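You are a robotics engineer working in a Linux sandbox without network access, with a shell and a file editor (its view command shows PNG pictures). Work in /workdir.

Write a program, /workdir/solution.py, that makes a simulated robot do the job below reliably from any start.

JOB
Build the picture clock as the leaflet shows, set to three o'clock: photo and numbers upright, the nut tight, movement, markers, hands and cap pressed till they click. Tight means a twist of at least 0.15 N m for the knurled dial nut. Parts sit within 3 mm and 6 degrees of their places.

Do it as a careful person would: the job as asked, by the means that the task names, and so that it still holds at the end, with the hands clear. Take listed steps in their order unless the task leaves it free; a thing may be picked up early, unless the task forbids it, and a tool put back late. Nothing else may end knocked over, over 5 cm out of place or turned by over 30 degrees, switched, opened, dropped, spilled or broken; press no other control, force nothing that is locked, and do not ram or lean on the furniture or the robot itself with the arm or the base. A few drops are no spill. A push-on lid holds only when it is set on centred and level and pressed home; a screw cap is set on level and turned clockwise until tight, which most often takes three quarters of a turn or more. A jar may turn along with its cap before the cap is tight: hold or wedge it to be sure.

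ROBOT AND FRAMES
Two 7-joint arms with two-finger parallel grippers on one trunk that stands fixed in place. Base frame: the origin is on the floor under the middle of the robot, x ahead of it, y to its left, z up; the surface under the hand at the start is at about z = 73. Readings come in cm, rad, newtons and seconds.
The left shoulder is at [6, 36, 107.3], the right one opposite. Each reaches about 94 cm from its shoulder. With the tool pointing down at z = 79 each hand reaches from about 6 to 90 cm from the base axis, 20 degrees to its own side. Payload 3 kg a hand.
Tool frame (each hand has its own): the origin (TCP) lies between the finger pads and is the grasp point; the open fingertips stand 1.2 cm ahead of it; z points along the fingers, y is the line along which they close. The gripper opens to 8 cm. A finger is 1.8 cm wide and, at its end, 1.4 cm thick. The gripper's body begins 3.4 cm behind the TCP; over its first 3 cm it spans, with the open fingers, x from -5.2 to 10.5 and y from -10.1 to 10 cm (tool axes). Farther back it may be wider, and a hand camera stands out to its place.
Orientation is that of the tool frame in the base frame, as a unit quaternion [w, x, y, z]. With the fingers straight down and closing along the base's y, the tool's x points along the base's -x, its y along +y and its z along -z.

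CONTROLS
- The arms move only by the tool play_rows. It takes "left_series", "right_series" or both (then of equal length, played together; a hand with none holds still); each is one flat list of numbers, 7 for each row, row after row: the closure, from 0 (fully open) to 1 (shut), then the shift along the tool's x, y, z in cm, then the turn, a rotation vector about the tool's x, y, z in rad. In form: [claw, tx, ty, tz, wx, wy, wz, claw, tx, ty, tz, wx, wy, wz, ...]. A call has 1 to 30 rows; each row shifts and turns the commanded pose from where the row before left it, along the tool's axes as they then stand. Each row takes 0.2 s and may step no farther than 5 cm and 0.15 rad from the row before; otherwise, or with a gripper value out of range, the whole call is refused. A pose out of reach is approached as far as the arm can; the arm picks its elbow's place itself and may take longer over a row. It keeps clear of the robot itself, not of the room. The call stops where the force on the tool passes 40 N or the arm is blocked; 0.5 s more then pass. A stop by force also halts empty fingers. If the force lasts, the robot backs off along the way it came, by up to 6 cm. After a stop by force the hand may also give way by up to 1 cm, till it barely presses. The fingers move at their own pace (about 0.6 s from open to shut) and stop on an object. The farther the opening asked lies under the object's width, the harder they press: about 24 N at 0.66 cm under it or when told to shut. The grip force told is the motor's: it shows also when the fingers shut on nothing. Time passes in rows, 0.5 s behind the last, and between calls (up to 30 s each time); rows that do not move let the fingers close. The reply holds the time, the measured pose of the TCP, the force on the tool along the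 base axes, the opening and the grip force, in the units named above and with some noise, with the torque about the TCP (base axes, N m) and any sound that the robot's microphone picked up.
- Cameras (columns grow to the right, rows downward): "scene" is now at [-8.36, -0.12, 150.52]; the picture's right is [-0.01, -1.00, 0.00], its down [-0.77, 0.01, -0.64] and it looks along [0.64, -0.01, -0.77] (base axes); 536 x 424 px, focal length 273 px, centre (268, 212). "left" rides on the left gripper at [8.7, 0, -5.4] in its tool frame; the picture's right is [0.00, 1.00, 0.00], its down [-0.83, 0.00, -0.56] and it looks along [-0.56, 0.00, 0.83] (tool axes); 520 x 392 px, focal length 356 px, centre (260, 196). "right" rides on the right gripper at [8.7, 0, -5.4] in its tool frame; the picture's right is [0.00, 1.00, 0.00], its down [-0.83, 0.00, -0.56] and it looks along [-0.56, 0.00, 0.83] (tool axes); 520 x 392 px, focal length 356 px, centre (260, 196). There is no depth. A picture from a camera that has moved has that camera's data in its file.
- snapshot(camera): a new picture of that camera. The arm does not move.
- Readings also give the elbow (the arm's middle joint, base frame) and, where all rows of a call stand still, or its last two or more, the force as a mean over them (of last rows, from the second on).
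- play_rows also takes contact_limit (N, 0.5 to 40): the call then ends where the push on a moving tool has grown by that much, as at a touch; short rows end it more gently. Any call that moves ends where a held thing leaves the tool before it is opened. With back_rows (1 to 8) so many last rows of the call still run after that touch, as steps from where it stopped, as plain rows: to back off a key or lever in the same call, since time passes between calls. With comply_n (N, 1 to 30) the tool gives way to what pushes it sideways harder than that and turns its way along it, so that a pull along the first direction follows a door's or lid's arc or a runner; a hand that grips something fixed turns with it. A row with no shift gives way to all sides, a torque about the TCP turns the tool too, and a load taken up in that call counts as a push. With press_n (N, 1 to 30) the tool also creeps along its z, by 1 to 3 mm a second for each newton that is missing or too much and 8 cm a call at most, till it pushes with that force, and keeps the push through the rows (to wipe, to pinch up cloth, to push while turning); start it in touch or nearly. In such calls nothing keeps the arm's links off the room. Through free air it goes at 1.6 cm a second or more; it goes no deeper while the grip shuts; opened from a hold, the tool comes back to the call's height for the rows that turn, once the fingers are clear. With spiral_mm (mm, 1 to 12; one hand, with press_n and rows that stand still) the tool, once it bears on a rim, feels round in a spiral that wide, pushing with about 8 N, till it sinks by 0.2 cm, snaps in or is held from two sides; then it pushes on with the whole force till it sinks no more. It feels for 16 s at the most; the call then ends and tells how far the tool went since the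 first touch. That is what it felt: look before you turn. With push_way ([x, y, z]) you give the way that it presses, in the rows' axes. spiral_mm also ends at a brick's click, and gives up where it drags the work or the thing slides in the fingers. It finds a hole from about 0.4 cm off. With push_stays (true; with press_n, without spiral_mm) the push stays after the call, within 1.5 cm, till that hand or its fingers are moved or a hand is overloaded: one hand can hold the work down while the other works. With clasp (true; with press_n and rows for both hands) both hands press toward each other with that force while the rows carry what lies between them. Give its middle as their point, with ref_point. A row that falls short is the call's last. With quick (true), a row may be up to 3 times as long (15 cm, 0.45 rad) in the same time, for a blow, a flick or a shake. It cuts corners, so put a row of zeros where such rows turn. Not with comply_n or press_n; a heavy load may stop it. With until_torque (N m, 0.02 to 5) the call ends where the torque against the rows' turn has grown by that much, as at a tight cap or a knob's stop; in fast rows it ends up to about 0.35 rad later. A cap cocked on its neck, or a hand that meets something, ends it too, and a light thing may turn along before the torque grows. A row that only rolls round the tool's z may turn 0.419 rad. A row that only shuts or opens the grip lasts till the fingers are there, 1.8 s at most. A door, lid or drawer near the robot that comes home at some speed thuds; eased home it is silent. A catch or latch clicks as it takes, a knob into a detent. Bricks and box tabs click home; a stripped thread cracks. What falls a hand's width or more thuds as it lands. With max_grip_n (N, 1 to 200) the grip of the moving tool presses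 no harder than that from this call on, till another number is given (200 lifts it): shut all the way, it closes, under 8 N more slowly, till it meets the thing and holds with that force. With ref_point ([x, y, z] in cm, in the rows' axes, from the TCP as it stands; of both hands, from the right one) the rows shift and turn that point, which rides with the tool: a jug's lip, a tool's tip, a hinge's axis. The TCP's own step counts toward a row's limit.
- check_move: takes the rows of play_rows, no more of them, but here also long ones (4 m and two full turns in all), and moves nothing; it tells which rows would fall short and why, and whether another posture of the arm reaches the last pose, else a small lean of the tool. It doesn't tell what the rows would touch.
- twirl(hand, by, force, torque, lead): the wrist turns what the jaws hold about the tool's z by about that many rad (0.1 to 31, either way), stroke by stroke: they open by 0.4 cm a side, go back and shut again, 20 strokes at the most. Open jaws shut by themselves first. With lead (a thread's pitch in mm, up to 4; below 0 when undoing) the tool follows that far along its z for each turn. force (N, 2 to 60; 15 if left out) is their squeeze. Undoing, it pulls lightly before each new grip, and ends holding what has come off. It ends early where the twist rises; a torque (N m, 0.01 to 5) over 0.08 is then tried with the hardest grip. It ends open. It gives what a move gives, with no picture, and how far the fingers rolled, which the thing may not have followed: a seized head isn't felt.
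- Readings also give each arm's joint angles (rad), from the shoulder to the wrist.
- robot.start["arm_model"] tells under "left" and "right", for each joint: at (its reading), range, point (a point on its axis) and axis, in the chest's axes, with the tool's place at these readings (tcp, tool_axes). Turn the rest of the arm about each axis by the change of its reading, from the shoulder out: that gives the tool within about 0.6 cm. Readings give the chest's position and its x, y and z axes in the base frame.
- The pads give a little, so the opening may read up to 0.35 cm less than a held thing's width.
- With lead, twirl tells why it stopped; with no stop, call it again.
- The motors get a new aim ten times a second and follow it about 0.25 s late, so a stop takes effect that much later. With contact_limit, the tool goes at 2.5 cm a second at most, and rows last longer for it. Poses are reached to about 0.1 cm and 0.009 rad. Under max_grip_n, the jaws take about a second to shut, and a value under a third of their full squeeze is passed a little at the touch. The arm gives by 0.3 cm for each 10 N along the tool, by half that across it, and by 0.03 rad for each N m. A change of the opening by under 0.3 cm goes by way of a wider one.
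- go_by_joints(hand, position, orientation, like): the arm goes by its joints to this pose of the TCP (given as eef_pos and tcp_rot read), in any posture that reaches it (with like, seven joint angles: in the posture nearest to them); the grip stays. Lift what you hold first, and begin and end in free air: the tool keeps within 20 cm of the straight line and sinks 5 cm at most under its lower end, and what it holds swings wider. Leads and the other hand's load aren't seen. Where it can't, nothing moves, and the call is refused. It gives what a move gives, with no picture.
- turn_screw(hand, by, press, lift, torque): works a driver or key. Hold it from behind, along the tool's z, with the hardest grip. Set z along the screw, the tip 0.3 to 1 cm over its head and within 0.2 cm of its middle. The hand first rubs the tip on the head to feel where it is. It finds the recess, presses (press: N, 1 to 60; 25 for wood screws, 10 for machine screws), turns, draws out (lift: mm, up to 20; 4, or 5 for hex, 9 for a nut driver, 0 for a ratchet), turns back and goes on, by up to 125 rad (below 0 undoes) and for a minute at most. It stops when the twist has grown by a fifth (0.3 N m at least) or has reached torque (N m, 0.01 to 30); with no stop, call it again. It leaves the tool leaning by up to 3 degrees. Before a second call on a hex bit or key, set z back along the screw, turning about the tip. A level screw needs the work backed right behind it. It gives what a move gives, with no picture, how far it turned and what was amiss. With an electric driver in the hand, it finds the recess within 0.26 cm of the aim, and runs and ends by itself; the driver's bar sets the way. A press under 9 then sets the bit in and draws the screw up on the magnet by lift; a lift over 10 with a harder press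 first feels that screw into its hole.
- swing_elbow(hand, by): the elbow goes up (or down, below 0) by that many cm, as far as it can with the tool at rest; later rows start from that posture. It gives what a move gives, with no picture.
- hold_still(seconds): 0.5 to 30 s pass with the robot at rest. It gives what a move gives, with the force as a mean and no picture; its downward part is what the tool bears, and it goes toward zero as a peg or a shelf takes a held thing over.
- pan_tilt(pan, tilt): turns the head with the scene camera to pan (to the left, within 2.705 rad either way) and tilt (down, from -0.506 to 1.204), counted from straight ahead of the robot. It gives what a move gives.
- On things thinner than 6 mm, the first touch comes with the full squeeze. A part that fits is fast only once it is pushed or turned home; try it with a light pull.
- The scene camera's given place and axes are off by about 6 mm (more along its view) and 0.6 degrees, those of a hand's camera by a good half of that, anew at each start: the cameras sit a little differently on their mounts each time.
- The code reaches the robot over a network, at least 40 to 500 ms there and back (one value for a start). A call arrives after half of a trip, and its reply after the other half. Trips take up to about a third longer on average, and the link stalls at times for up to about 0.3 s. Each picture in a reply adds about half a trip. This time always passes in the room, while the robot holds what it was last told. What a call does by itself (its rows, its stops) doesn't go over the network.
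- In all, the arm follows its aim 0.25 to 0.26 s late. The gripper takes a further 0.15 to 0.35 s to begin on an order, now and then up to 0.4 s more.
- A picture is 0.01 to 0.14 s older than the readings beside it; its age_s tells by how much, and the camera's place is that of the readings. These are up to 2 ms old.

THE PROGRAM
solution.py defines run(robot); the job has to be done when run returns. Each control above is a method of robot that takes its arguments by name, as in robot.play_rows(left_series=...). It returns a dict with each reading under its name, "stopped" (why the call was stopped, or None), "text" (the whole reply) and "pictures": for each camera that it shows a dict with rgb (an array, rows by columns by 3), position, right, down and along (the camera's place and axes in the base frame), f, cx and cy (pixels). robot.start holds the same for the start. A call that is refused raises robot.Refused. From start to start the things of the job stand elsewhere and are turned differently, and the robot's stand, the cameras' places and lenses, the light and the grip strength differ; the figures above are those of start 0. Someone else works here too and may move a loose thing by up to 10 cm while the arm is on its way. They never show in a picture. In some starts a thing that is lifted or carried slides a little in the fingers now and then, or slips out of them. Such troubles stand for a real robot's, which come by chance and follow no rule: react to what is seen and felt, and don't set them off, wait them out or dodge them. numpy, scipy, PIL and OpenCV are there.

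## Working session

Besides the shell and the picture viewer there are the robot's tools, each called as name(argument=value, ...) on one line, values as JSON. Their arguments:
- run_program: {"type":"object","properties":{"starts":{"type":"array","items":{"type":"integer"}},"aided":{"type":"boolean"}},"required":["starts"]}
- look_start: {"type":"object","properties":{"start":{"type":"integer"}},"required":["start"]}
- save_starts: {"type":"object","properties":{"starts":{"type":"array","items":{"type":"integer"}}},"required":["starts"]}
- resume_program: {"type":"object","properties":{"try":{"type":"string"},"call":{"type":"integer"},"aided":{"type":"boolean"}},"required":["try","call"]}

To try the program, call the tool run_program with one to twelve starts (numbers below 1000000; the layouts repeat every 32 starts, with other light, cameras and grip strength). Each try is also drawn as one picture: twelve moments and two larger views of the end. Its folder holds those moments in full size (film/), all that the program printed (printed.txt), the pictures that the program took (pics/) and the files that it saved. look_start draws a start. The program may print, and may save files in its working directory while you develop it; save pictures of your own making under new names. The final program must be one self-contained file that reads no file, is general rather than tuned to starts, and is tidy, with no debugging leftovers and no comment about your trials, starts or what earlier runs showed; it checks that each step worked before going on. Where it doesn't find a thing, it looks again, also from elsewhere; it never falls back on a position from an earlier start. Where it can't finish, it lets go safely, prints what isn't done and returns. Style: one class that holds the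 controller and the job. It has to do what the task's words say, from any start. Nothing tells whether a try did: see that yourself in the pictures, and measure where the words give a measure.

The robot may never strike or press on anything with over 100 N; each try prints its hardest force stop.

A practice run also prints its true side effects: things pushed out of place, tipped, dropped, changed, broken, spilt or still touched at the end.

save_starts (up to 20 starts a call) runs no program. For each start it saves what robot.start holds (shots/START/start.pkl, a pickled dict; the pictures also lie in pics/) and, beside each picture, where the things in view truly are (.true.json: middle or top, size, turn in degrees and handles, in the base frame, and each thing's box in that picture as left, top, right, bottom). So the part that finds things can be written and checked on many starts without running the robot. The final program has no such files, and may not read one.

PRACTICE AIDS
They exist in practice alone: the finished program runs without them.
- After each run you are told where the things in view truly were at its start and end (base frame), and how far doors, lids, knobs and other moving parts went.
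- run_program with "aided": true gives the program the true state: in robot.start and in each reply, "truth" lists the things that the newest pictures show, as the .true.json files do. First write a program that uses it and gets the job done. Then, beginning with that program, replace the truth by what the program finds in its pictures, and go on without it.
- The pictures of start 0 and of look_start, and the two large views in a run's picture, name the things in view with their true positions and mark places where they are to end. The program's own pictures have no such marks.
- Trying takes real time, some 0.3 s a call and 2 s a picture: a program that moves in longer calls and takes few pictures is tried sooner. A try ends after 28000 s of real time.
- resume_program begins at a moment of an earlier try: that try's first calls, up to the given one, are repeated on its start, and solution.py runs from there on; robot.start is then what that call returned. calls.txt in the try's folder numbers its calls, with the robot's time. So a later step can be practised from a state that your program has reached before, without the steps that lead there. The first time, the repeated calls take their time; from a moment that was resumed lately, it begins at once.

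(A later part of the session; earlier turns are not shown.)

```bash
cd /workdir; cat dev/a_geometry.py dev/b_vision.py
```

```text
"""Builds the picture clock as its leaflet shows it, set to three o'clock.

Every part is a small solid model. Parts are found, and followed in the fingers, by laying
the model's edges on the pictures of the hand cameras. Lengths are in cm, angles in rad.
"""
import re
from itertools import cycle, product
from types import SimpleNamespace as Bag

import cv2
import numpy as np
from scipy import ndimage
from scipy.spatial.transform import Rotation

TABLE = 73.0
UP = np.array([0.0, 0.0, 1.0])
QUARTER = np.pi / 2


# ---------------------------------------------------------------- poses (4 x 4 matrices)

def rigid(at=(0, 0, 0), turn=(0, 0, 0)):
    pose = np.eye(4)
    pose[:3, :3] = cv2.Rodrigues(np.array(turn, float))[0]
    pose[:3, 3] = at
    return pose


def yawed(at, yaw):
    return rigid(at, (0, 0, yaw))


def inverse(pose):
    return np.linalg.inv(pose)


def carry(pose, points):
    return np.asarray(points) @ pose[:3, :3].T + pose[:3, 3]


def nudged(pose, step):
    """The pose shifted by step[:3] and turned about its own origin by step[3:], in outer axes."""
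    out = rigid(turn=step[3:]) @ pose
    out[:3, 3] = pose[:3, 3] + step[:3]
    return out


def shifted(pose, shift):
    return rigid(shift) @ pose


def turn_between(first, second):
    return Rotation.from_matrix(second[:3, :3] @ first[:3, :3].T).as_rotvec()


def gap(first, second):
    """Level distance between two poses."""
    return float(np.hypot(*(first[:2, 3] - second[:2, 3])))


def heading(pose):
    return float(np.arctan2(pose[1, 0], pose[0, 0]))


def lean(pose):
    return float(np.arccos(np.clip(pose[2, 2], -1, 1)))


def wrap(angle, period=2 * np.pi):
    return (angle + period / 2) % period - period / 2


def unit(vectors):
    return vectors / np.maximum(np.linalg.norm(vectors, axis=-1, keepdims=True), 1e-9)


def tool_pose(at, yaw, pitch=0.0):
    """Fingers down. At yaw 0 they close along y; pitch swings them away from the camera's side."""
    return yawed(at, yaw) @ rigid(turn=(0, np.pi - pitch, 0))


# ---------------------------------------------------------------- solid models

def ring(radius, x=0.0, y=0.0, count=24):
    angle = (np.arange(count) + 0.5) * 2 * np.pi / count
    return np.c_[x + radius * np.cos(angle), y + radius * np.sin(angle)]


def oblong(x0, x1, y0, y1):
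    return np.array([(x0, y0), (x1, y0), (x1, y1), (x0, y1)], float)


def square(half, x=0.0, y=0.0):
    return oblong(x - half, x + half, y - half, y + half)


def solid(outline, levels, paint):
    """A convex body: the outline (anticlockwise), scaled at each (scale, height) of levels."""
    rings = np.array([np.c_[np.multiply(outline, s), np.full(len(outline), z)] for s, z in levels])
    ahead = np.roll(rings, -1, axis=1)
    sides = unit(np.cross(ahead[:-1] - rings[:-1], rings[1:] - rings[:-1]))
    lid = np.broadcast_to(UP, rings[:1].shape)
    faces = np.concatenate([-lid, sides, lid])
    edges = [(rings, ahead, faces[:-1], faces[1:], True),
             (rings[:-1], rings[1:], np.roll(sides, 1, axis=1), sides, len(outline) < 12)]
    normals = np.vstack([-UP, sides.reshape(-1, 3), UP])
    anchors = np.vstack([rings[0, 0], rings[:-1].reshape(-1, 3), rings[-1, 0]])
    return Bag(edges=edges, paint=paint, corners=rings.reshape(-1, 3),
               planes=(normals, (normals * anchors).sum(1)))


def prism(outline, low, high, paint):
    return solid(outline, [(1, low), (1, high)], paint)


def lathe(levels, paint):
    return solid(ring(1.0), levels, paint)


def mark(outline, height, facing=1):
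    """A line on a level face: the rim of a hole, or print."""
    points = np.c_[outline, np.full(len(outline), height)]
    normal = np.broadcast_to(UP * facing, points.shape)
    return Bag(edges=[(points, np.roll(points, -1, axis=0), normal, normal, True)], paint=None, corners=None)


def shape(spacing, *pieces, probe=0.11):
    """Pieces joined into a model that holds points along all of its edges."""
    rows = []
    for piece in pieces:
        for *arrays, sharp in piece.edges:
            for start, end, one, other in zip(*(np.reshape(a, (-1, 3)) for a in arrays)):
                length = np.linalg.norm(end - start)
                count = max(1, round(length / spacing))
                for share in (np.arange(count) + 0.5) / count:
                    rows.append((start + share * (end - start), (end - start) / length, one, other,
                                 length / count, sharp, PAINTS.index(piece.paint)))
    points, along, one, other, length, sharp, paint = (np.array(column) for column in zip(*rows))
    bodies = [piece for piece in pieces if piece.corners is not None]
    corners = np.vstack([body.corners for body in bodies])
    return Bag(points=points, along=along, one=one, other=other, length=length, sharp=sharp, paint=paint,
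               bodies=bodies, corners=corners, middle=(corners.min(0) + corners.max(0)) / 2,
               extent=np.linalg.norm(np.ptp(corners, axis=0)) / 2, probe=probe)


def clock_hand(hole, blade):
    return shape(0.3, prism(ring(0.9), 0, 0.8, "dark"), prism(np.array(blade), 0, 0.15, "dark"),
                 mark(ring(hole, count=12), 0.8), mark(ring(hole, count=12), 0, -1))


PAINTS = ("no wood", "brass", "dark", "blue", None)
TILE_HOLES = {9: (-7.8, 0), 6: (0, -7.8), 3: (7.8, 0), 12: (0, 7.8)}
STUD_HOLES = [(4.5, 7.8), (7.8, 4.5), (7.8, -4.5), (4.5, -7.8), (-4.5, -7.8), (-7.8, -4.5), (-7.8, 4.5), (-4.5, 7.8)]
RACK_SQUARE_HOLES = [(-8.1, 5.6), (2.7, 0), (8.1, 0), (-2.7, -5.6)]
RACK_ROUND_HOLES = [h for h in product((-8.1, -2.7, 2.7, 8.1), (-5.6, 0, 5.6)) if h not in RACK_SQUARE_HOLES]
POCKET = [(-2.53, -3.63), (2.53, -3.63), (2.53, -2.1), (4.6, -2.1), (4.6, 0.7), (2.53, 0.7), (2.53, 2.23),
          (-2.53, 2.23), (-2.53, 0.7), (-4.6, 0.7), (-4.6, -2.1), (-2.53, -2.1)]
CASE_TOP, CASE_FLOOR, RACK_TOP, RECESS, PIN = 3.6, 2.1, 1.6, 5.63, 0.8

SHAPES = {
    "case": shape(0.6, prism(square(10), 0, CASE_FLOOR, None),
                  *[prism(bar, CASE_FLOOR, CASE_TOP, None) for bar in (
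                      oblong(-10, 10, RECESS, 10), oblong(-10, 10, -10, -RECESS),
                      oblong(RECESS, 10, -10, 10), oblong(-10, -RECESS, -10, 10))]),
    "case face": shape(0.5, prism(square(10), 0, CASE_TOP, None), mark(square(RECESS), CASE_TOP),
                       *[mark(square(0.62, *h), CASE_TOP) for h in TILE_HOLES.values()],
                       *[mark(ring(0.41, *h, count=10), CASE_TOP) for h in STUD_HOLES]),
    "pocket": shape(0.4, prism(square(0.01), 0, 0.01, None), mark(np.array(POCKET), CASE_FLOOR)),
    "rack": shape(0.5, prism(oblong(-10.6, 10.6, -8.2, 8.2), 0, RACK_TOP, None),
                  *[mark(square(0.62, *h), RACK_TOP) for h in RACK_SQUARE_HOLES],
                  *[mark(ring(0.42, *h, count=10), RACK_TOP) for h in RACK_ROUND_HOLES]),
    "movement": shape(0.35, prism(oblong(-2.5, 2.5, -3.6, 2.2), 0, 1.6, "no wood"),
                      mark(oblong(-1.83, 1.83, -3.05, -1.8), 1.6), prism(ring(0.6, count=16), 1.6, 4.0, None),
                      prism(ring(0.4, count=12), 4.0, 4.9, None), prism(ring(0.2, count=12), 4.9, 6.3, None), probe=0.45),
    "photo": shape(0.5, prism(square(5.6), 0, 0.4, "no wood"), prism(ring(1.68), 0.4, 1.4, None),
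                   mark(ring(0.66, count=12), 1.4), probe=0.6),
    "nut": shape(0.3, lathe([(1.2, 0), (1.3, 0.12), (1.3, 0.68), (1.2, 0.8)], "brass"),
                 mark(ring(0.63, count=16), 0.8), mark(ring(0.63, count=16), 0, -1)),
    "tile": shape(0.25, prism(square(1.27), PIN, 1.67, "dark"), prism(square(0.58), 0, PIN, "dark")),
    "stud": shape(0.2, lathe([(0.78, 0.78), (0.78, 1.52), (0.66, 1.67)], "brass"),
                  solid(ring(1.0, count=12), [(0.33, 0), (0.4, 0.08), (0.4, 0.78)], "brass")),
    "hour": clock_hand(0.44, [(0.8, -0.28), (2.65, -0.58), (4.2, -0.08), (4.2, 0.08), (2.65, 0.58), (0.8, 0.28)]),
    "minute": clock_hand(0.24, [(0.28, 0.8), (0.4, 3.8), (0.08, 6.2), (-0.08, 6.2), (-0.4, 3.8), (-0.28, 0.8)]),
    "cap": shape(0.2, lathe([(0.81, 0), (0.81, 0.8), (0.46, 1.1)], "brass"), mark(ring(0.24, count=8), 0, -1)),
    "candle": shape(0.4, prism(ring(1.1), 0, 8.0, "no wood"), prism(square(0.04), 8.0, 8.8, None), probe=0.3),
    "leaflet": shape(5.0, prism(oblong(0, 0.3, -21, 21), 0, 29.7, None)),
    "hanger": shape(0.5, prism(oblong(-1.5, 1.5, 10, 12.7), 0, 0.6, None)),
}


def turns(count, period=2 * np.pi):
    return np.arange(count) * period / count


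def traits(paint, widths, hub, rests, roam=0.5, twins=(0,)):
    """How to know a part: the paint and half widths of its blob, the middle of its thickest piece, the
    (tilt, yaws) it can rest in, how far the blob may lie from that middle, and turns that look alike."""
    return Bag(paint=paint, widths=widths, hub=np.array(hub, float), rests=rests, roam=roam, twins=twins)


KINDS = {
    "movement": traits("dark", (1.0, 4), (0, -0.7, 0.8), [(0, turns(12, np.pi))], 3.0, turns(4)),
    "photo": traits("blue", (1.0, 7), (0, 0, 0.4), [(0, turns(12, QUARTER))], 5.0),
    "nut": traits("brass", (0.3, 1.9), (0, 0, 0.4), [(0, [0]), (QUARTER, turns(6, np.pi))]),
    "tile": traits("dark", (0.5, 2.3), (0, 0, 1.25), [
        (0, turns(6, QUARTER)), (np.pi, turns(6, QUARTER)), (0.85, turns(16)), (QUARTER, turns(16))]),
    "stud": traits("brass", (0.3, 1.5), (0, 0, 1.25), [(0, [0]), (np.pi, [0]), (1.1, turns(12)), (QUARTER, turns(12))]),
    "hour": traits("dark", (0.5, 1.5), (0, 0, 0.4), [(0, turns(24))], 0.9),
    "minute": traits("dark", (0.5, 1.5), (0, 0, 0.4), [(0, turns(36))], 0.9),
    "cap": traits("brass", (0.3, 1.5), (0, 0, 0.5), [(0, [0]), (np.pi, [0]), (QUARTER, turns(8))]),
    "candle": traits("no wood", (0.5, 1.5), (0, 0, 4), [(0, [0])]),
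}
SIX = [(0.3, 0.62), (0.05, 0.72), (-0.22, 0.56), (-0.34, 0.12), (-0.26, -0.28), (0, -0.44), (0.26, -0.32),
       (0.35, -0.04), (0.24, 0.2), (0, 0.27), (-0.3, 0.08)]
NUMERALS = {
    6: [SIX],
    9: [[(-x, 0.28 - y) for x, y in SIX]],
    3: [[(-0.32, 0.52), (0, 0.72), (0.3, 0.55), (0.26, 0.26), (-0.05, 0.15), (0.28, 0.04), (0.34, -0.22), (0, -0.44), (-0.34, -0.24)]],
    12: [[(-0.78, 0.5), (-0.46, 0.72), (-0.46, -0.44)], [(-0.78, -0.44), (-0.16, -0.44)],
         [(0.18, 0.5), (0.48, 0.72), (0.78, 0.52), (0.68, 0.2), (0.18, -0.3), (0.18, -0.44), (0.8, -0.44)]],
}
ROUND = ("nut", "stud", "cap", "candle")
MARKERS = ("tile", "stud")
LOOK_ALIKES = {"tile": "tile", "stud": "cap", "cap": "stud", "hour": "minute", "minute": "hour"}
LEAFLET_LEAN = 0.32


# ---------------------------------------------------------------- pictures

MOUNT = rigid((8.64, 0, -5.37)) @ rigid(turn=(0, -0.597, 0)) @ rigid(turn=(0, 0, QUARTER))
FLAT = (1.0, 1.0, 0, 0, 0, 0.3)


def finger_outlines(width):
    """For each finger, corners that span its pad and its shank, in the tool's frame."""
    pad = list(product((-0.9, 0.9), (0, 1.4), (-0.7, 1.2)))
    shank = list(product((-1.05, 1.05), (0.7, 1.5), (-0.7,))) + list(product((-1.1, 1.1), (1.4, 2.8), (-2.6,)))
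    return [(np.array(part) + (0, width / 2, 0)) * (1, side, 1) for side in (1, -1) for part in (pad, shank)]


def ramp(values, low, high):
    return np.clip((values - low) / (high - low), 0, 1)


def hues(rgb):
    """Red over green and green over blue, as logarithms."""
    return np.log(np.float32(rgb) + 8) @ np.float32([[1, 0], [-1, 1], [0, -1]])


def wood_hue(pictures):
    """The colour that most of a camera's pictures of the table show."""
    seen = np.vstack([hues(cv2.blur(picture["rgb"], (5, 5))[:280:6, ::6]).reshape(-1, 2) for picture in pictures])
    warm = seen[(seen.sum(1) > np.percentile(seen.sum(1), 45)) & (seen.sum(1) < np.percentile(seen.sum(1), 95))]
    return np.median(warm, 0)


def paint_map(smooth, wood):
    """How much each pixel looks like each of the PAINTS."""
    red, green = np.moveaxis(hues(smooth) - wood, 2, 0)
    timber = ramp(cv2.GaussianBlur(2.2 * red - green, (0, 0), 1.0), -0.1, -0.06)
    small = cv2.resize(smooth[..., 0], None, fx=0.25, fy=0.25, interpolation=cv2.INTER_AREA)
    around = cv2.morphologyEx(cv2.medianBlur(np.uint8(small), 11), cv2.MORPH_CLOSE, np.ones((27, 27), np.uint8))
    if timber.mean() > 0.15:
        around = np.minimum(around, np.percentile(smooth[..., 0][timber > 0.5], 80))
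    shade = np.log((cv2.resize(np.float32(around), smooth.shape[1::-1]) + 8) / (smooth[..., 0] + 8))
    blue = ramp(-red, 0.28, 0.4) * ramp(-green, 0.1, 0.25)
    brass = ramp(green - 1.2 * red, 0.07, 0.25) * ramp(red, -0.2, -0.1)
    dark = ramp(shade, 0.2, 0.65) * ramp(-red - green, 0.05, 0.25) * (1 - blue)
    return np.uint8(255 * np.dstack([1 - timber * (1 - dark), brass, dark, blue]))


def make_view(picture, hand, width, camera):
    """A hand camera's picture with its edge and colour maps. camera: the error of its mount, its colour of wood."""
    axes = Rotation.from_matrix(np.array([picture[k] for k in ("right", "down", "along")]).T)
    told, rgb = rigid(picture["position"], axes.as_rotvec()), np.ascontiguousarray(picture["rgb"])
    smooth = cv2.GaussianBlur(np.float32(rgb), (0, 0), 0.8)
    mixed = smooth @ np.float32([[0.33, 0.8, 0.4], [0.45, -0.8, 0.6], [0.22, 0, -1.0]])
    level = cv2.GaussianBlur(mixed[..., 0], (0, 0), 2.0)[..., None] + 25
    dx, dy = (np.int16(cv2.Sobel(mixed, -1, k, 1 - k, scale=1250) / level) for k in (1, 0))
    view = Bag(hand=hand, width=width, wood=camera.wood, rgb=rgb, told=told, tool=picture["tool"], f=picture["f"],
               dx=dx, dy=dy, centre=np.array([picture["cx"], picture["cy"]]) - 0.5, paint=paint_map(smooth, camera.wood))
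    aim_view(view, camera.fault)
    return view


def aim_view(view, fault):
    """Sets the camera's true pose and marks the pixels that the fingers leave free."""
    view.pose = view.told @ fault
    view.eye = view.pose[:3, 3]
    free = np.zeros(view.rgb.shape[:2], np.uint8)
    free[2:-2, 2:-2] = 1
    for corners in finger_outlines(view.width):
        fill_hull(free, project(view, carry(view.tool, corners)), 0)
    view.free = cv2.erode(free, np.ones((5, 5), np.uint8))


def fill_hull(image, pixels, value):
    cv2.fillConvexPoly(image, cv2.convexHull(np.int32(np.round(np.multiply(pixels, 16)))), value, shift=4)


def project(view, points, pose=None):
    pose = view.pose if pose is None else pose
    local = (points - pose[:3, 3]) @ pose[:3, :3]
    return local[..., :2] / np.maximum(local[..., 2:], 0.5) * view.f + view.centre


def sample(image, pixels):
    """The image's values at these pixels (any leading shape), zero outside."""
    flat = np.float32(pixels).reshape(-1, pixels.shape[-2], 2)
    values = cv2.remap(image, flat, None, cv2.INTER_LINEAR)
    return np.float32(values.reshape(pixels.shape[:-1] + image.shape[2:]))


def magnification(view, point):
    """Pixels for one cm at that point."""
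    return view.f / max((point - view.eye) @ view.pose[:3, 2], 1.0)


def hidden(points, eye, things):
    """Which of the points the things, given as (shape, pose), hide from the eye."""
    out = np.zeros(len(points), bool)
    for model, pose in things:
        back = inverse(pose)
        start = carry(back, points)
        ray = unit(carry(back, eye) - start)
        if np.linalg.norm(np.cross(model.middle - start, ray), axis=1).min() > model.extent:
            continue
        for normals, offsets in (body.planes for body in model.bodies):
            slope = ray @ normals.T
            way = (offsets - 0.01 - start @ normals.T) / np.where(np.abs(slope) < 1e-9, 1e-9, slope)
            leaves = np.where(slope > -1e-9, way, np.inf).min(1)
            out |= leaves > np.maximum(np.where(slope <= -1e-9, way, -np.inf).max(1), 0) + 0.01
    return out


def visible(view, points, blockers=()):
    seen = sample(view.free, project(view, points)) > 0
    if seen.any():
        seen[seen] = ~hidden(points[seen], view.eye, blockers)
    return seen


def trace(view, model, pose, blockers=()):
    """The model's edge points that the view shows, with their pixels and outward normals."""
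    sight = unit(carry(inverse(pose), view.eye) - model.points)
    one, other = (sight * model.one).sum(1), (sight * model.other).sum(1)
    rim = (one > 0) != (other > 0)
    keep = np.flatnonzero(rim | model.sharp & (np.minimum(one, other) > 0.12))
    itself = [(model, pose)] if len(model.bodies) > 1 else []
    if len(keep):
        keep = keep[visible(view, carry(pose, model.points[keep]), itself + list(blockers))]
    world = carry(pose, model.points[keep])
    pixels = project(view, world)
    tangent = (project(view, world + 0.01 * model.along[keep] @ pose[:3, :3].T) - pixels) * 100
    outward = project(view, world + 0.01 * (model.one + model.other)[keep] @ pose[:3, :3].T) - pixels
    normal = unit(tangent[:, ::-1] * (1, -1))
    normal *= np.where((normal * outward).sum(1) < 0, -1, 1)[:, None]
    return Bag(view=view, points=model.points[keep], pixels=pixels, normal=normal, rim=rim[keep],
               paint=model.paint[keep], length=model.length[keep] * np.linalg.norm(tangent, axis=1),
               scale=magnification(view, carry(pose, model.middle)))


def traces(views, model, pose, blockers=()):
    return [edges for edges in (trace(view, model, pose, blockers) for view in views) if len(edges.points) > 3]


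def edge_strength(view, pixels, normal):
    """How sharply the colour changes across the normal."""
    change = sample(view.dx, pixels) * normal[..., :1] + sample(view.dy, pixels) * normal[..., 1:]
    return np.sqrt(np.einsum("...i,...i", change, change)) / 1e4


def match(edges, reach):
    """Looks reach cm along each normal for the picture's edge; adds its pixel and a weight."""
    edges.reach = max(1.5, round(2 * reach * edges.scale) / 2)
    steps = np.arange(-edges.reach - 0.5, edges.reach + 0.6, 0.5)
    pixels = edges.pixels[:, None] + edges.normal[:, None] * steps[:, None]
    strength = edge_strength(edges.view, pixels, edges.normal[:, None])
    peak = (strength[:, 1:-1] >= strength[:, :-2]) & (strength[:, 1:-1] > strength[:, 2:])
    merit = peak * np.sqrt(strength[:, 1:-1]) * np.exp(-0.5 * (steps[1:-1] / edges.reach) ** 2)
    best, row = merit.argmax(1) + 1, np.arange(len(pixels))
    before, top, after = (strength[row, best + k] for k in (-1, 0, 1))
    edges.offset = steps[best] + 0.25 * np.clip((before - after) / np.minimum(before - 2 * top + after, -1e-6), -1, 1)
    edges.found = edges.pixels + edges.normal * edges.offset[:, None]
    edges.clear = peak.any(1) * np.clip(top / 0.045, 0, 1)
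    edges.length = edges.length * np.where(edges.rim | (edges.paint != PAINTS.index("brass")), 1.0, 0.3)
    edges.weight = edges.clear ** 2 * np.clip(edges.length / 4, 0, 1)
    return edges


def misfit(edges, pose, camera=None):
    return ((project(edges.view, carry(pose, edges.points), camera) - edges.found) * edges.normal).sum(1)


def descend(errors, matched, start, spread):
    """Robust least squares on errors(x) in pixels; spread is how far each x is expected from zero."""
    weight = np.concatenate([edges.weight for edges in matched])
    tolerance = np.concatenate([np.full(len(edges.weight), edges.reach / 3) for edges in matched])
    x, free = start.copy(), np.flatnonzero(spread)
    now = errors(x)
    slope = np.array([(errors(x + 1e-4 * np.eye(len(x))[k]) - now) / 1e-4 for k in free]).T
    step = np.zeros(len(free))
    for _ in range(5):
        trust = weight / (1 + ((now + slope @ step) / tolerance) ** 2)
        step = -np.linalg.solve(slope.T * trust @ slope + np.diag(spread[free] ** -2.0),
                                slope.T * trust @ now + x[free] / spread[free] ** 2)
    x[free] += step
    return x


def refine(views, model, pose, spread=FLAT, reaches=(0.3, 0.2, 0.1, 0.05), blockers=(), frame=None):
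    """Moves the pose, in the axes of frame or else the base's, till the model's edges lie on those of the views."""
    frame = yawed(carry(pose, model.middle), 0) if frame is None else frame
    local, x = inverse(frame) @ pose, np.zeros(6)

    def moved(y):
        return frame @ rigid(y[:3], y[3:]) @ local

    for reach in reaches:
        matched = [match(edges, reach) for edges in traces(views, model, moved(x), blockers)]
        if matched:
            x = descend(lambda y: np.concatenate([misfit(edges, moved(y)) for edges in matched]),
                        matched, x, np.array(spread, float))
    return moved(x)


def agreement(views, model, pose, blockers=()):
    """The share of the model's visible edges that the views bear out."""
    good, total = 0.0, 20.0
    for edges in traces(views, model, pose, blockers):
        match(edges, 0.08)
        good += edges.length @ (edges.clear * np.exp(-(edges.offset / max(0.9, 0.05 * edges.scale)) ** 2))
        total += edges.length.sum()
    return good / total


def contrast(views, model, pose, shifts=((0, 0, 0),), blockers=()):
    """For each shift of the pose, how much more of the model's paint lies inside its outline than outside."""
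    good, total = np.zeros(len(shifts)), 20.0
    middle = carry(pose, model.middle)
    for edges in traces(views, model, pose, blockers):
        world = carry(pose, edges.points)
        backed = hidden(world, 2 * world - edges.view.eye, [(model, pose)] * (len(model.bodies) > 1))
        rim = np.flatnonzero(edges.rim & ~backed & (edges.paint < PAINTS.index(None)))
        if len(rim):
            moves = project(edges.view, middle + shifts) - project(edges.view, middle)
            across = edges.normal[rim] * max(1.3, model.probe * edges.scale)
            inside, outside = (sample(edges.view.paint, edges.pixels[rim] + side * across + moves[:, None])
                               [:, np.arange(len(rim)), edges.paint[rim]] for side in (-1, 1))
            good += (inside - outside) @ edges.length[rim] / 255
            total += edges.length[rim].sum()
    return good / total
```

```bash
cd /workdir; cat dev/c_scene.py
```

```text
# ---------------------------------------------------------------- the table, mapped from above

CELL, CORNER, CELLS = 0.2, np.array([24.0, -80.0]), (400, 740)
PLACES = np.float32(CORNER + CELL * np.moveaxis(np.indices(CELLS), 0, -1))


def map_pixels(points):
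    """Column and row of base points on the map."""
    return ((np.asarray(points)[..., :2] - CORNER) / CELL)[..., ::-1]


def map_cells(points):
    column, row = np.moveaxis(np.int32(map_pixels(points) + 0.5), -1, 0)
    return np.clip(row, 0, CELLS[0] - 1), np.clip(column, 0, CELLS[1] - 1)


def map_place(cell):
    return CORNER + CELL * np.asarray(cell)


def away_from(place):
    """Each cell's distance from the place."""
    return np.linalg.norm(PLACES - np.float32(place[:2]), axis=-1)


def blurred(image, width):
    return cv2.GaussianBlur(np.float32(image), (0, 0), width / CELL)


def disc(radius):
    steps = CELL * np.arange(-round(radius / CELL), round(radius / CELL) + 1)
    return np.uint8(np.hypot(steps, steps[:, None]) < radius + CELL / 2)


def distance_to(mask):
    return CELL * cv2.distanceTransform(np.uint8(~mask), cv2.DIST_L2, cv2.DIST_MASK_PRECISE)


def from_above(view, image, height):
    """The image as it falls on a level plane that high over the table."""
    plane = np.array([[0, CELL, CORNER[0]], [CELL, 0, CORNER[1]], [0, 0, TABLE + height]])
    plane[:, 2] -= view.eye
    lens = np.array([[view.f, 0, view.centre[0]], [0, view.f, view.centre[1]], [0, 0, 1]])
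    return cv2.warpPerspective(image, lens @ view.pose[:3, :3].T @ plane, CELLS[::-1],
                               flags=cv2.INTER_LINEAR | cv2.WARP_INVERSE_MAP)


def votes(views, images, height, blockers=()):
    """The mean of the views' images on a level plane, and how many views see each cell."""
    total, count = 0, np.zeros(CELLS, np.uint16)
    for view, image in zip(views, images):
        seen = from_above(view, view.free, height)
        for corners in (carry(pose, body.corners) for model, pose in blockers for body in model.bodies):
            above = np.maximum(corners[:, 2:] - TABLE - height, 0)
            if above.any():
                throw = above / np.maximum(view.eye[2] - corners[:, 2:], 1)
                fill_hull(seen, map_pixels(corners + (corners - view.eye) * throw), 0)
        laid = from_above(view, image, height)
        total = total + np.uint16(cv2.bitwise_and(laid, laid, mask=seen)).reshape(CELLS + (-1,))
        count += seen
    return np.float32(total) / np.float32(255 * np.maximum(count, 1))[..., None], count


def relief(things):
    """The height over the table of the things, given as (shape, pose), for each cell."""
    heights = np.zeros(CELLS, np.float32)
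    bodies = [carry(pose, body.corners) for model, pose in things for body in model.bodies]
    for corners in sorted(bodies, key=lambda corners: corners[:, 2].max()):
        fill_hull(heights, map_pixels(corners), corners[:, 2].max() - TABLE)
    return heights


def find_board(views, holes, height, period):
    """The pose of the case or the rack, from the pattern of its holes."""
    greys = [np.log(np.float32(cv2.blur(view.rgb[..., 1], (3, 3))) + 10) for view in views]
    spots = [np.uint8(255 * ramp(cv2.morphologyEx(g, cv2.MORPH_BLACKHAT, np.ones((21, 21))), 0.1, 0.6)) for g in greys]
    mean, count = votes(views, spots, height)
    mean = mean[..., 0] * (count > 1)
    spot = np.clip(blurred(mean, 0.35) - blurred(mean, 1.0), -0.05, 0.1)
    tries = []
    for yaw in np.arange(0, period, 0.035):
        offsets = np.int32(np.round(carry(yawed((0, 0, 0), yaw), np.c_[holes, np.zeros(len(holes))])[:, :2] / CELL))
        total = sum(np.roll(spot, -offset, (0, 1)) for offset in offsets)
        tries.append((total.max(), yawed((*map_place(np.unravel_index(total.argmax(), CELLS)), TABLE), yaw)))
    return max(tries, key=lambda found: found[0])[1]


def calibrate(views, boards, cameras, reaches):
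    """Fits the boards, given as (shape, pose), and the errors of both cameras' mounts to all views at once."""
    spread = np.array([0.3, 0.3, 0.3, 0.01, 0.01, 0.01] * len(cameras) + list(FLAT) * len(boards))
    x = np.concatenate([np.r_[camera.fault[:3, 3], turn_between(np.eye(4), camera.fault)] for camera in cameras.values()]
                       + [np.zeros(6 * len(boards))])

    def unpack(y):
        steps = y.reshape(-1, 6)
        return ({hand: rigid(step[:3], step[3:]) for hand, step in zip(cameras, steps)},
                [(model, nudged(pose, step)) for (model, pose), step in zip(boards, steps[len(cameras):])])

    def errors(y):
        faults, placed = unpack(y)
        return np.concatenate([misfit(edges, placed[k][1], edges.view.told @ faults[edges.view.hand])
                               for k, edges in matched])

    for reach in reaches:
        placed = unpack(x)[1]
        matched = [(k, match(edges, reach)) for k, (model, pose) in enumerate(placed)
                   for edges in traces(views, model, pose, placed[:k] + placed[k + 1:])]
        x = descend(errors, [edges for _, edges in matched], x, spread)
        for hand, fault in unpack(x)[0].items():
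            cameras[hand].fault = fault
        for view in views:
            aim_view(view, cameras[view.hand].fault)
    return [pose for _, pose in unpack(x)[1]]


def upright_case(views, pose):
    """Of the case's four quarter turns, the one whose pocket lies where the views show it."""
    turns = [pose @ yawed((0, 0, 0), k * QUARTER) for k in range(4)]
    return max(turns, key=lambda turn: agreement(views, SHAPES["pocket"], turn, [(SHAPES["case"], turn)]))


def follow_case(views, guesses, blockers):
    """The pose, near one of the guesses, that the views bear out for the case; None if there is none."""
    face = SHAPES["case face"]
    poses = [refine(views, face, pose, (play, play, 0, 0, 0, play / 10), (1.5 * play, play, 0.2, 0.1, 0.05), blockers)
             for pose, play in guesses]
    best = max(poses, key=lambda pose: agreement(views, face, pose, blockers))
    return best if agreement(views, face, best, blockers) > 0.33 else None


def stamp_fits(signal, patches, yaws, allowed):
    """For each yaw, (score, pose) where the patches, given as (outline, weight), fit the map's signal best."""
    for yaw in yaws:
        stamp = np.zeros((271, 271), np.float32)
        for outline, weight in patches:
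            fill_hull(stamp, 135 + (outline @ yawed((0, 0, 0), -yaw)[:2, :2])[:, ::-1] / CELL, weight)
        fit = np.where(allowed, cv2.filter2D(np.float32(signal), -1, stamp, borderType=cv2.BORDER_CONSTANT), -np.inf)
        yield fit.max(), yawed((*map_place(np.unravel_index(fit.argmax(), CELLS)), TABLE), yaw)


def seek_case(views, last, blockers):
    """The case after it has been pushed away: a square of its size without wood, with wood around it."""
    shares, count = votes(views, [view.paint for view in views], CASE_TOP - 0.5)
    fits = stamp_fits((shares[..., 0] - 0.5) * (count > 0), [(square(12.5), -1), (square(10.3), 1)],
                      heading(last) + np.linspace(-0.3, 0.3, 7), away_from(last[:2, 3]) < 13)
    guesses = [(shifted(pose, (x, y, 0)), 0.7) for _, pose in fits for x, y in ring(0.9, count=4)]
    return follow_case(views, guesses + [(last, 0.3)], blockers)


def leaning(behind_foot):
    """The height of a leaflet that far behind its foot."""
    return np.float32((behind_foot > 0) * np.minimum(1 + behind_foot / np.tan(LEAFLET_LEAN), 28))


def find_leaflet(views, boards):
    """The pose of the clock's leaflet, which leans back behind the case."""
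    shares, count = votes(views, [view.paint for view in views], 0.1, boards)
    fits = stamp_fits((shares[..., 0] - 0.65) * (count > 0), [(oblong(-3, 8, -24, 24), -1), (oblong(0, 8, -21, 21), 1)],
                      np.linspace(-0.2, 0.2, 41), (PLACES[..., 0] > 70) & (np.abs(PLACES[..., 1] + 10) < 35))
    return max(fits, key=lambda fit: fit[0])[1] @ rigid(turn=(0, LEAFLET_LEAN, 0))


def find_walls(views, boards, leaflet):
    """The heights of the walls, of the clock's leaflet, and of other wide things that may be leaflets."""
    shares = votes(views, [view.paint for view in views], 0.1, boards)[0]
    behind, along = np.moveaxis((PLACES - leaflet[:2, 3]) @ unit(leaflet[:2, :2].T).T, 2, 0)
    covered = (blurred(shares[..., 0], 0.3) > 0.55) & (relief(boards) == 0) & ((behind < -6) | (along > 30))
    cores, total = ndimage.label(distance_to(~covered) > 3.0)
    wide = (ndimage.sum_labels(cores > 0, cores, range(total + 1)) * CELL ** 2 > 45)[cores] & (PLACES[..., 1] > 30)
    others = cv2.morphologyEx(np.uint8(covered & (distance_to(wide) < 4.5)), cv2.MORPH_OPEN, np.ones((7, 7))) > 0
    return np.max([leaning(behind * (np.abs(along) < 21.1)), find_side_wall(views, boards), np.float32(45 * (PLACES[..., 0] > 101.5)),
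                   leaning(PLACES[..., 0] - np.maximum.accumulate(np.where(others, 0, PLACES[..., 0])))], 0)


def find_side_wall(views, boards):
    """The heights of the wall on the right, which begins where the wood's grain ends, and of its window sill."""
    grey, count = votes(views, [np.ascontiguousarray(view.rgb[..., 1]) for view in views], 0, boards)
    grey = cv2.blur(np.log(grey[..., 0] + 0.03), (7, 1))
    grain = np.abs(cv2.blur(grey, (1, 3)) - cv2.blur(grey, (1, 9))) * (count > 0)
    x, y = PLACES[:, 0, 0], PLACES[0, :, 1]
    grain = np.median(grain[(x > 36) & (x < 80)], 0)
    edge = y[(y < -45) & (grain < 0.4 * np.median(grain[np.abs(y + 42) < 6]))].max(initial=y[0]) + 1.5
    return np.float32(np.maximum(45 * (y < edge), 23 * (y < edge + 11) * (x[:, None] < 46)))


def unlike_wood(view):
    """How much each pixel differs from bare wood: in colour, and in colour or brightness."""
    grey = cv2.blur(view.rgb[..., 0], (3, 3))
    around = cv2.resize(cv2.medianBlur(np.ascontiguousarray(grey[2::4, 2::4]), 31), grey.shape[::-1])
    odd = np.uint8(255 * ramp(np.abs(np.log((grey + 8.0) / (around + 8.0))), 0.15, 0.3))
    return np.dstack([view.paint[..., 0], np.maximum(view.paint[..., 0], odd)])


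def find_columns(views, boards):
    """Heights of what stands on the table: columns through which few views show wood by its colour, and by its brightness too."""
    images = [unlike_wood(view) for view in views]
    heights, column = np.zeros(CELLS + (2,), np.float32), np.ones(CELLS + (2,), bool)
    least = np.where(votes(views, images, 0.2, boards)[1] > 5, 0.35, 0.7)[..., None]
    for height in np.arange(0.2, 13, 1.0):
        shares, count = votes(views, images, height, boards)
        shares[count == 0] = height > 1
        column &= shares > least
        heights[column & (shares > 0.7)] = height + 1.0
    return heights


def find_obstacles(columns, boards, parts, walls):
    """Heights of all that has no model. Shiny things show by their brightness alone, as shadows do; they count if they are wide."""
    plain, shiny, taken = columns[..., 0], 3.8 * (columns[..., 1] > 3), relief(map(solid_of, parts))
    known = (distance_to((walls > 0) | (relief(boards[:1]) > 0)) < 3.0) | (relief(boards) > 0)
    known |= (distance_to(taken > 0) < np.where(plain < 7, 1.2, 0.6)) | (distance_to(taken > 7) < 1.6)
    plain, shiny = (cv2.morphologyEx(np.float32(layer * ~known), cv2.MORPH_OPEN, disc(radius))
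                    for layer, radius in ((plain, 0.6), (shiny, 1.2)))
    return np.max([plain, shiny, walls], 0)


def blind_spots(views, screens, walls):
    """Places on the table that too few of the views show."""
    unseen = ((votes(views, [view.free for view in views], 0.8, screens)[1] < 2) & (relief(screens) == 0)
              & (distance_to(walls > 0) > 1) & (distance_to(walls > 40) > 8) & (np.abs(PLACES - (64, -11)) < (32, 61)).all(-1))
    places = []
    while len(places) < 4 and unseen.any():
        places.append(map_place(np.unravel_index((blurred(unseen, 3.0) * unseen).argmax(), CELLS)))
        unseen &= away_from(places[-1]) > 12
    return places


# ---------------------------------------------------------------- loose parts

def solid_of(part):
    return SHAPES[part.kind], part.pose


def hub_of(part):
    return carry(part.pose, KINDS[part.kind].hub)


def resting(kind, tilt, yaw, place, floor):
    """The pose of a part that lies on the floor with its hub over the place."""
    pose = rigid(turn=(0, 0, yaw)) @ rigid(turn=(0, tilt, 0))
    pose[:2, 3] = place[:2] - carry(pose, KINDS[kind].hub)[:2]
    pose[2, 3] = floor - carry(pose, SHAPES[kind].corners)[:, 2].min()
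    return pose


def find_blobs(views, floors, blockers):
    """For each paint, the cells that it covers on floors of the given heights."""
    best = np.zeros(CELLS + (4,), np.float32)
    for floor in np.unique(floors):
        near = (distance_to(floors == floor) < 0.6)[..., None]
        for height in (0.4, 1.25):
            best = np.maximum(best, near * votes(views, [view.paint for view in views], floor + height, blockers)[0])
    return {paint: ndimage.binary_fill_holes(blurred(best[..., PAINTS.index(paint)], 0.15) > 0.35)
            for paint in ("blue", "dark", "brass")}


def best_views(views, point, blockers, most):
    """The views that show this point largest."""
    probes = point + np.c_[ring(0.8, count=4), np.zeros(4)]
    shown = [view for view in views if visible(view, probes, blockers).sum() > 1]
    return sorted(shown, key=lambda view: -magnification(view, point))[:most]


def merit(views, kind, pose, blockers=()):
    model = SHAPES[kind]
    return (agreement(views, model, pose, blockers) + contrast(views, model, pose, blockers=blockers)[0]) / 2


def guesses(views, kinds, spot):
    """For each part and way of lying that could give the blob: (contrast, kind, pose)."""
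    for kind in kinds:
        known = KINDS[kind]
        if known.paint == spot.paint and known.widths[0] < spot.width < known.widths[1]:
            steps = np.linspace(-known.roam, known.roam, min(17, 2 + int(10 * known.roam)))
            shifts = np.array(list(product(steps, steps, [0])))
            ways = [(tilt, yaws, spot.floor) for tilt, yaws in known.rests]
            if spot.in_socket and kind in MARKERS:
                ways.append((*known.rests[0], spot.floor - PIN))
            for tilt, yaws, level in ways:
                poses = [resting(kind, tilt, yaw, spot.place, level) for yaw in yaws]
                scores = np.array([contrast(views, SHAPES[kind], pose, shifts) for pose in poses])
                turn, shift = np.unravel_index(scores.argmax(), scores.shape)
                yield scores.max(), kind, shifted(poses[turn], shifts[shift])


def polish(views, kind, pose, blockers):
    """The best fit near the pose. A large part is also tried shifted, and in the turns that look alike."""
    model, known = SHAPES[kind], KINDS[kind]

    def best_of(starts):
        return max((refine(views, model, start, blockers=blockers) for start in starts),
                   key=lambda fit: agreement(views, model, fit, blockers))

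    pose = best_of([pose])
    for _ in range(2 * (known.roam > 1)):
        pose = best_of([shifted(pose, (x, y, 0)) for x, y in [(0, 0), *ring(0.7, count=6)]])
        pose = best_of([pose @ rigid(known.hub) @ yawed((0, 0, 0), turn) @ rigid(-known.hub) for turn in known.twins])
    return pose


def new_part(kind, pose, likeness, width):
    return Bag(kind=kind, pose=pose, merit=likeness, width=width, number=None, inspected=False, layings=0)


def doubtful(part):
    return part.merit < 0.45


def identify(views, kinds, spot, blockers):
    """The part that explains a blob best, or None."""
    views = best_views(views, np.r_[spot.place, spot.floor + 1.0], blockers, 6)
    fits = [(kind, polish(views, kind, pose, blockers))
            for score, kind, pose in sorted(guesses(views[:3], kinds, spot), key=lambda guess: -guess[0])[:5] if score > 0.2]
    return max((new_part(kind, pose, merit(views, kind, pose, blockers) - 0.2 * (spot.in_socket and kind not in MARKERS), spot.width)
                for kind, pose in fits), key=lambda part: part.merit, default=None)


def spot_at(place, paint, width, floors, sockets):
    return Bag(place=place[:2], paint=paint, width=width, floor=TABLE + floors[map_cells(place)],
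               in_socket=np.linalg.norm(sockets - place[:2], axis=1).min() < 0.9)


def find_parts(views, kinds, floors, blockers, sockets, wanted, known):
    """The loose parts of these kinds that the views show in the wanted cells, other than the known things."""
    parts = []
    for paint, blob in find_blobs(views, floors, blockers).items():
        untried = np.uint8(wanted)
        while any(KINDS[kind].paint == paint for kind in kinds):
            taken = distance_to(relief(known + [solid_of(part) for part in parts]) > 0) < 0.3
            depth = blurred(distance_to(taken | ~blob), 0.2) * untried
            cell = np.unravel_index(depth.argmax(), CELLS)
            spot = spot_at(map_place(cell), paint, float(depth[cell]), floors, sockets)
            if spot.width < (0.3 if paint == "brass" else 0.5):
                break
            cv2.circle(untried, (int(cell[1]), int(cell[0])), round(1.5 * spot.width / CELL), 0, -1)
            if not (spot.in_socket and paint == "dark" and spot.width < 0.8):
                part = identify(views, kinds, spot, blockers)
                if part and part.merit > 0.36 and not taken[map_cells(hub_of(part))]:
                    read_face(views, part, blockers)
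                    parts.append(part)
    return parts


def find_candles(views, obstacles, boards):
    """The tall thin obstacles that are candles. They stand close to the parts, so their exact places matter."""
    labels, total = ndimage.label(obstacles > 7)
    for blob in (labels == k + 1 for k in range(total)):
        if blob.sum() * CELL ** 2 < 12:
            pose = yawed((*PLACES[blob].mean(0), TABLE), 0)
            shown = best_views(views, pose[:3, 3] + 6 * UP, boards, 6)
            pose = refine(shown, SHAPES["candle"], pose, (1, 1, 0, 0, 0, 0), (0.7, 0.4, 0.2, 0.1), boards)
            likeness = agreement(shown, SHAPES["candle"], pose, boards)
            if likeness > 0.4:
                yield new_part("candle", pose, likeness, 1.1)


def track(views, part, blockers):
    """The pose, near the part's last one, that the views bear out best."""
    model = SHAPES[part.kind]
    shifts = np.array(list(product(np.linspace(-0.6, 0.6, 9), np.linspace(-0.6, 0.6, 9), [0])))
    scores = contrast(views, model, part.pose, shifts, blockers) - 0.1 * np.linalg.norm(shifts, axis=1)
    spread = FLAT[:5] + (0,) if part.kind in ROUND and abs(part.pose[2, 2]) > 0.95 else FLAT
    poses = [refine(views, model, shifted(part.pose, shift), spread, blockers=blockers) for shift in (0, shifts[scores.argmax()])]
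    return max(poses, key=lambda pose: merit(views, part.kind, pose, blockers))


def face_print(views, pose, half, height, blockers=()):
    """What the views show on a square of the part's upper face, its +y at the top; None if they don't show it."""
    steps = np.linspace(-half, half, 33)
    points = carry(pose, np.dstack([*np.meshgrid(steps, -steps), np.full((33, 33), height)]))
    patches = [sample(view.rgb, project(view, points)) for view in best_views(views, points[16, 16], blockers, 4)
               if unit(view.eye - points[16, 16]) @ pose[:3, 2] > 0.45
               and visible(view, points[::8, ::8].reshape(-1, 3), blockers).all()]
    return np.median(patches[:3], 0) if patches else None


def numeral(number):
    """The look of a tile's underlined number, with a margin for shifts."""
    image = np.zeros((39 * 4, 39 * 4), np.uint8)
    for stroke in NUMERALS[number] + [[(-0.52, -0.85), (0.52, -0.85)]]:
        cv2.polylines(image, [np.int32(np.multiply(stroke, (58, -58)) + 78)], False, 255, 13, cv2.LINE_AA)
    return cv2.GaussianBlur(np.float32(cv2.resize(image, (39, 39), interpolation=cv2.INTER_AREA)), (0, 0), 0.9)


def read_face(views, part, blockers):
    """Reads a tile's number or the photo (number 0) and turns the part's pose so that the print is upright in it."""
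    if part.kind not in ("tile", "photo"):
        return
    patch = face_print(views, part.pose, *((1.1, 1.7) if part.kind == "tile" else (4.4, 0.4)), blockers)
    if patch is None:
        return
    faces = [np.rot90(patch[..., 0], -turn).copy() for turn in range(4)]
    if part.kind == "tile":
        score, number, turn = max((cv2.matchTemplate(numeral(number), face, cv2.TM_CCOEFF_NORMED).max() - 0.7, number, turn)
                                  for number in NUMERALS for turn, face in enumerate(faces))
    else:
        score, number, turn = max((np.log(face[:10].mean() / face[-10:].mean()) - 0.15, 0, turn) for turn, face in enumerate(faces))
    if score > 0:
        part.number, part.pose = number, part.pose @ yawed((0, 0, 0), turn * QUARTER)
```

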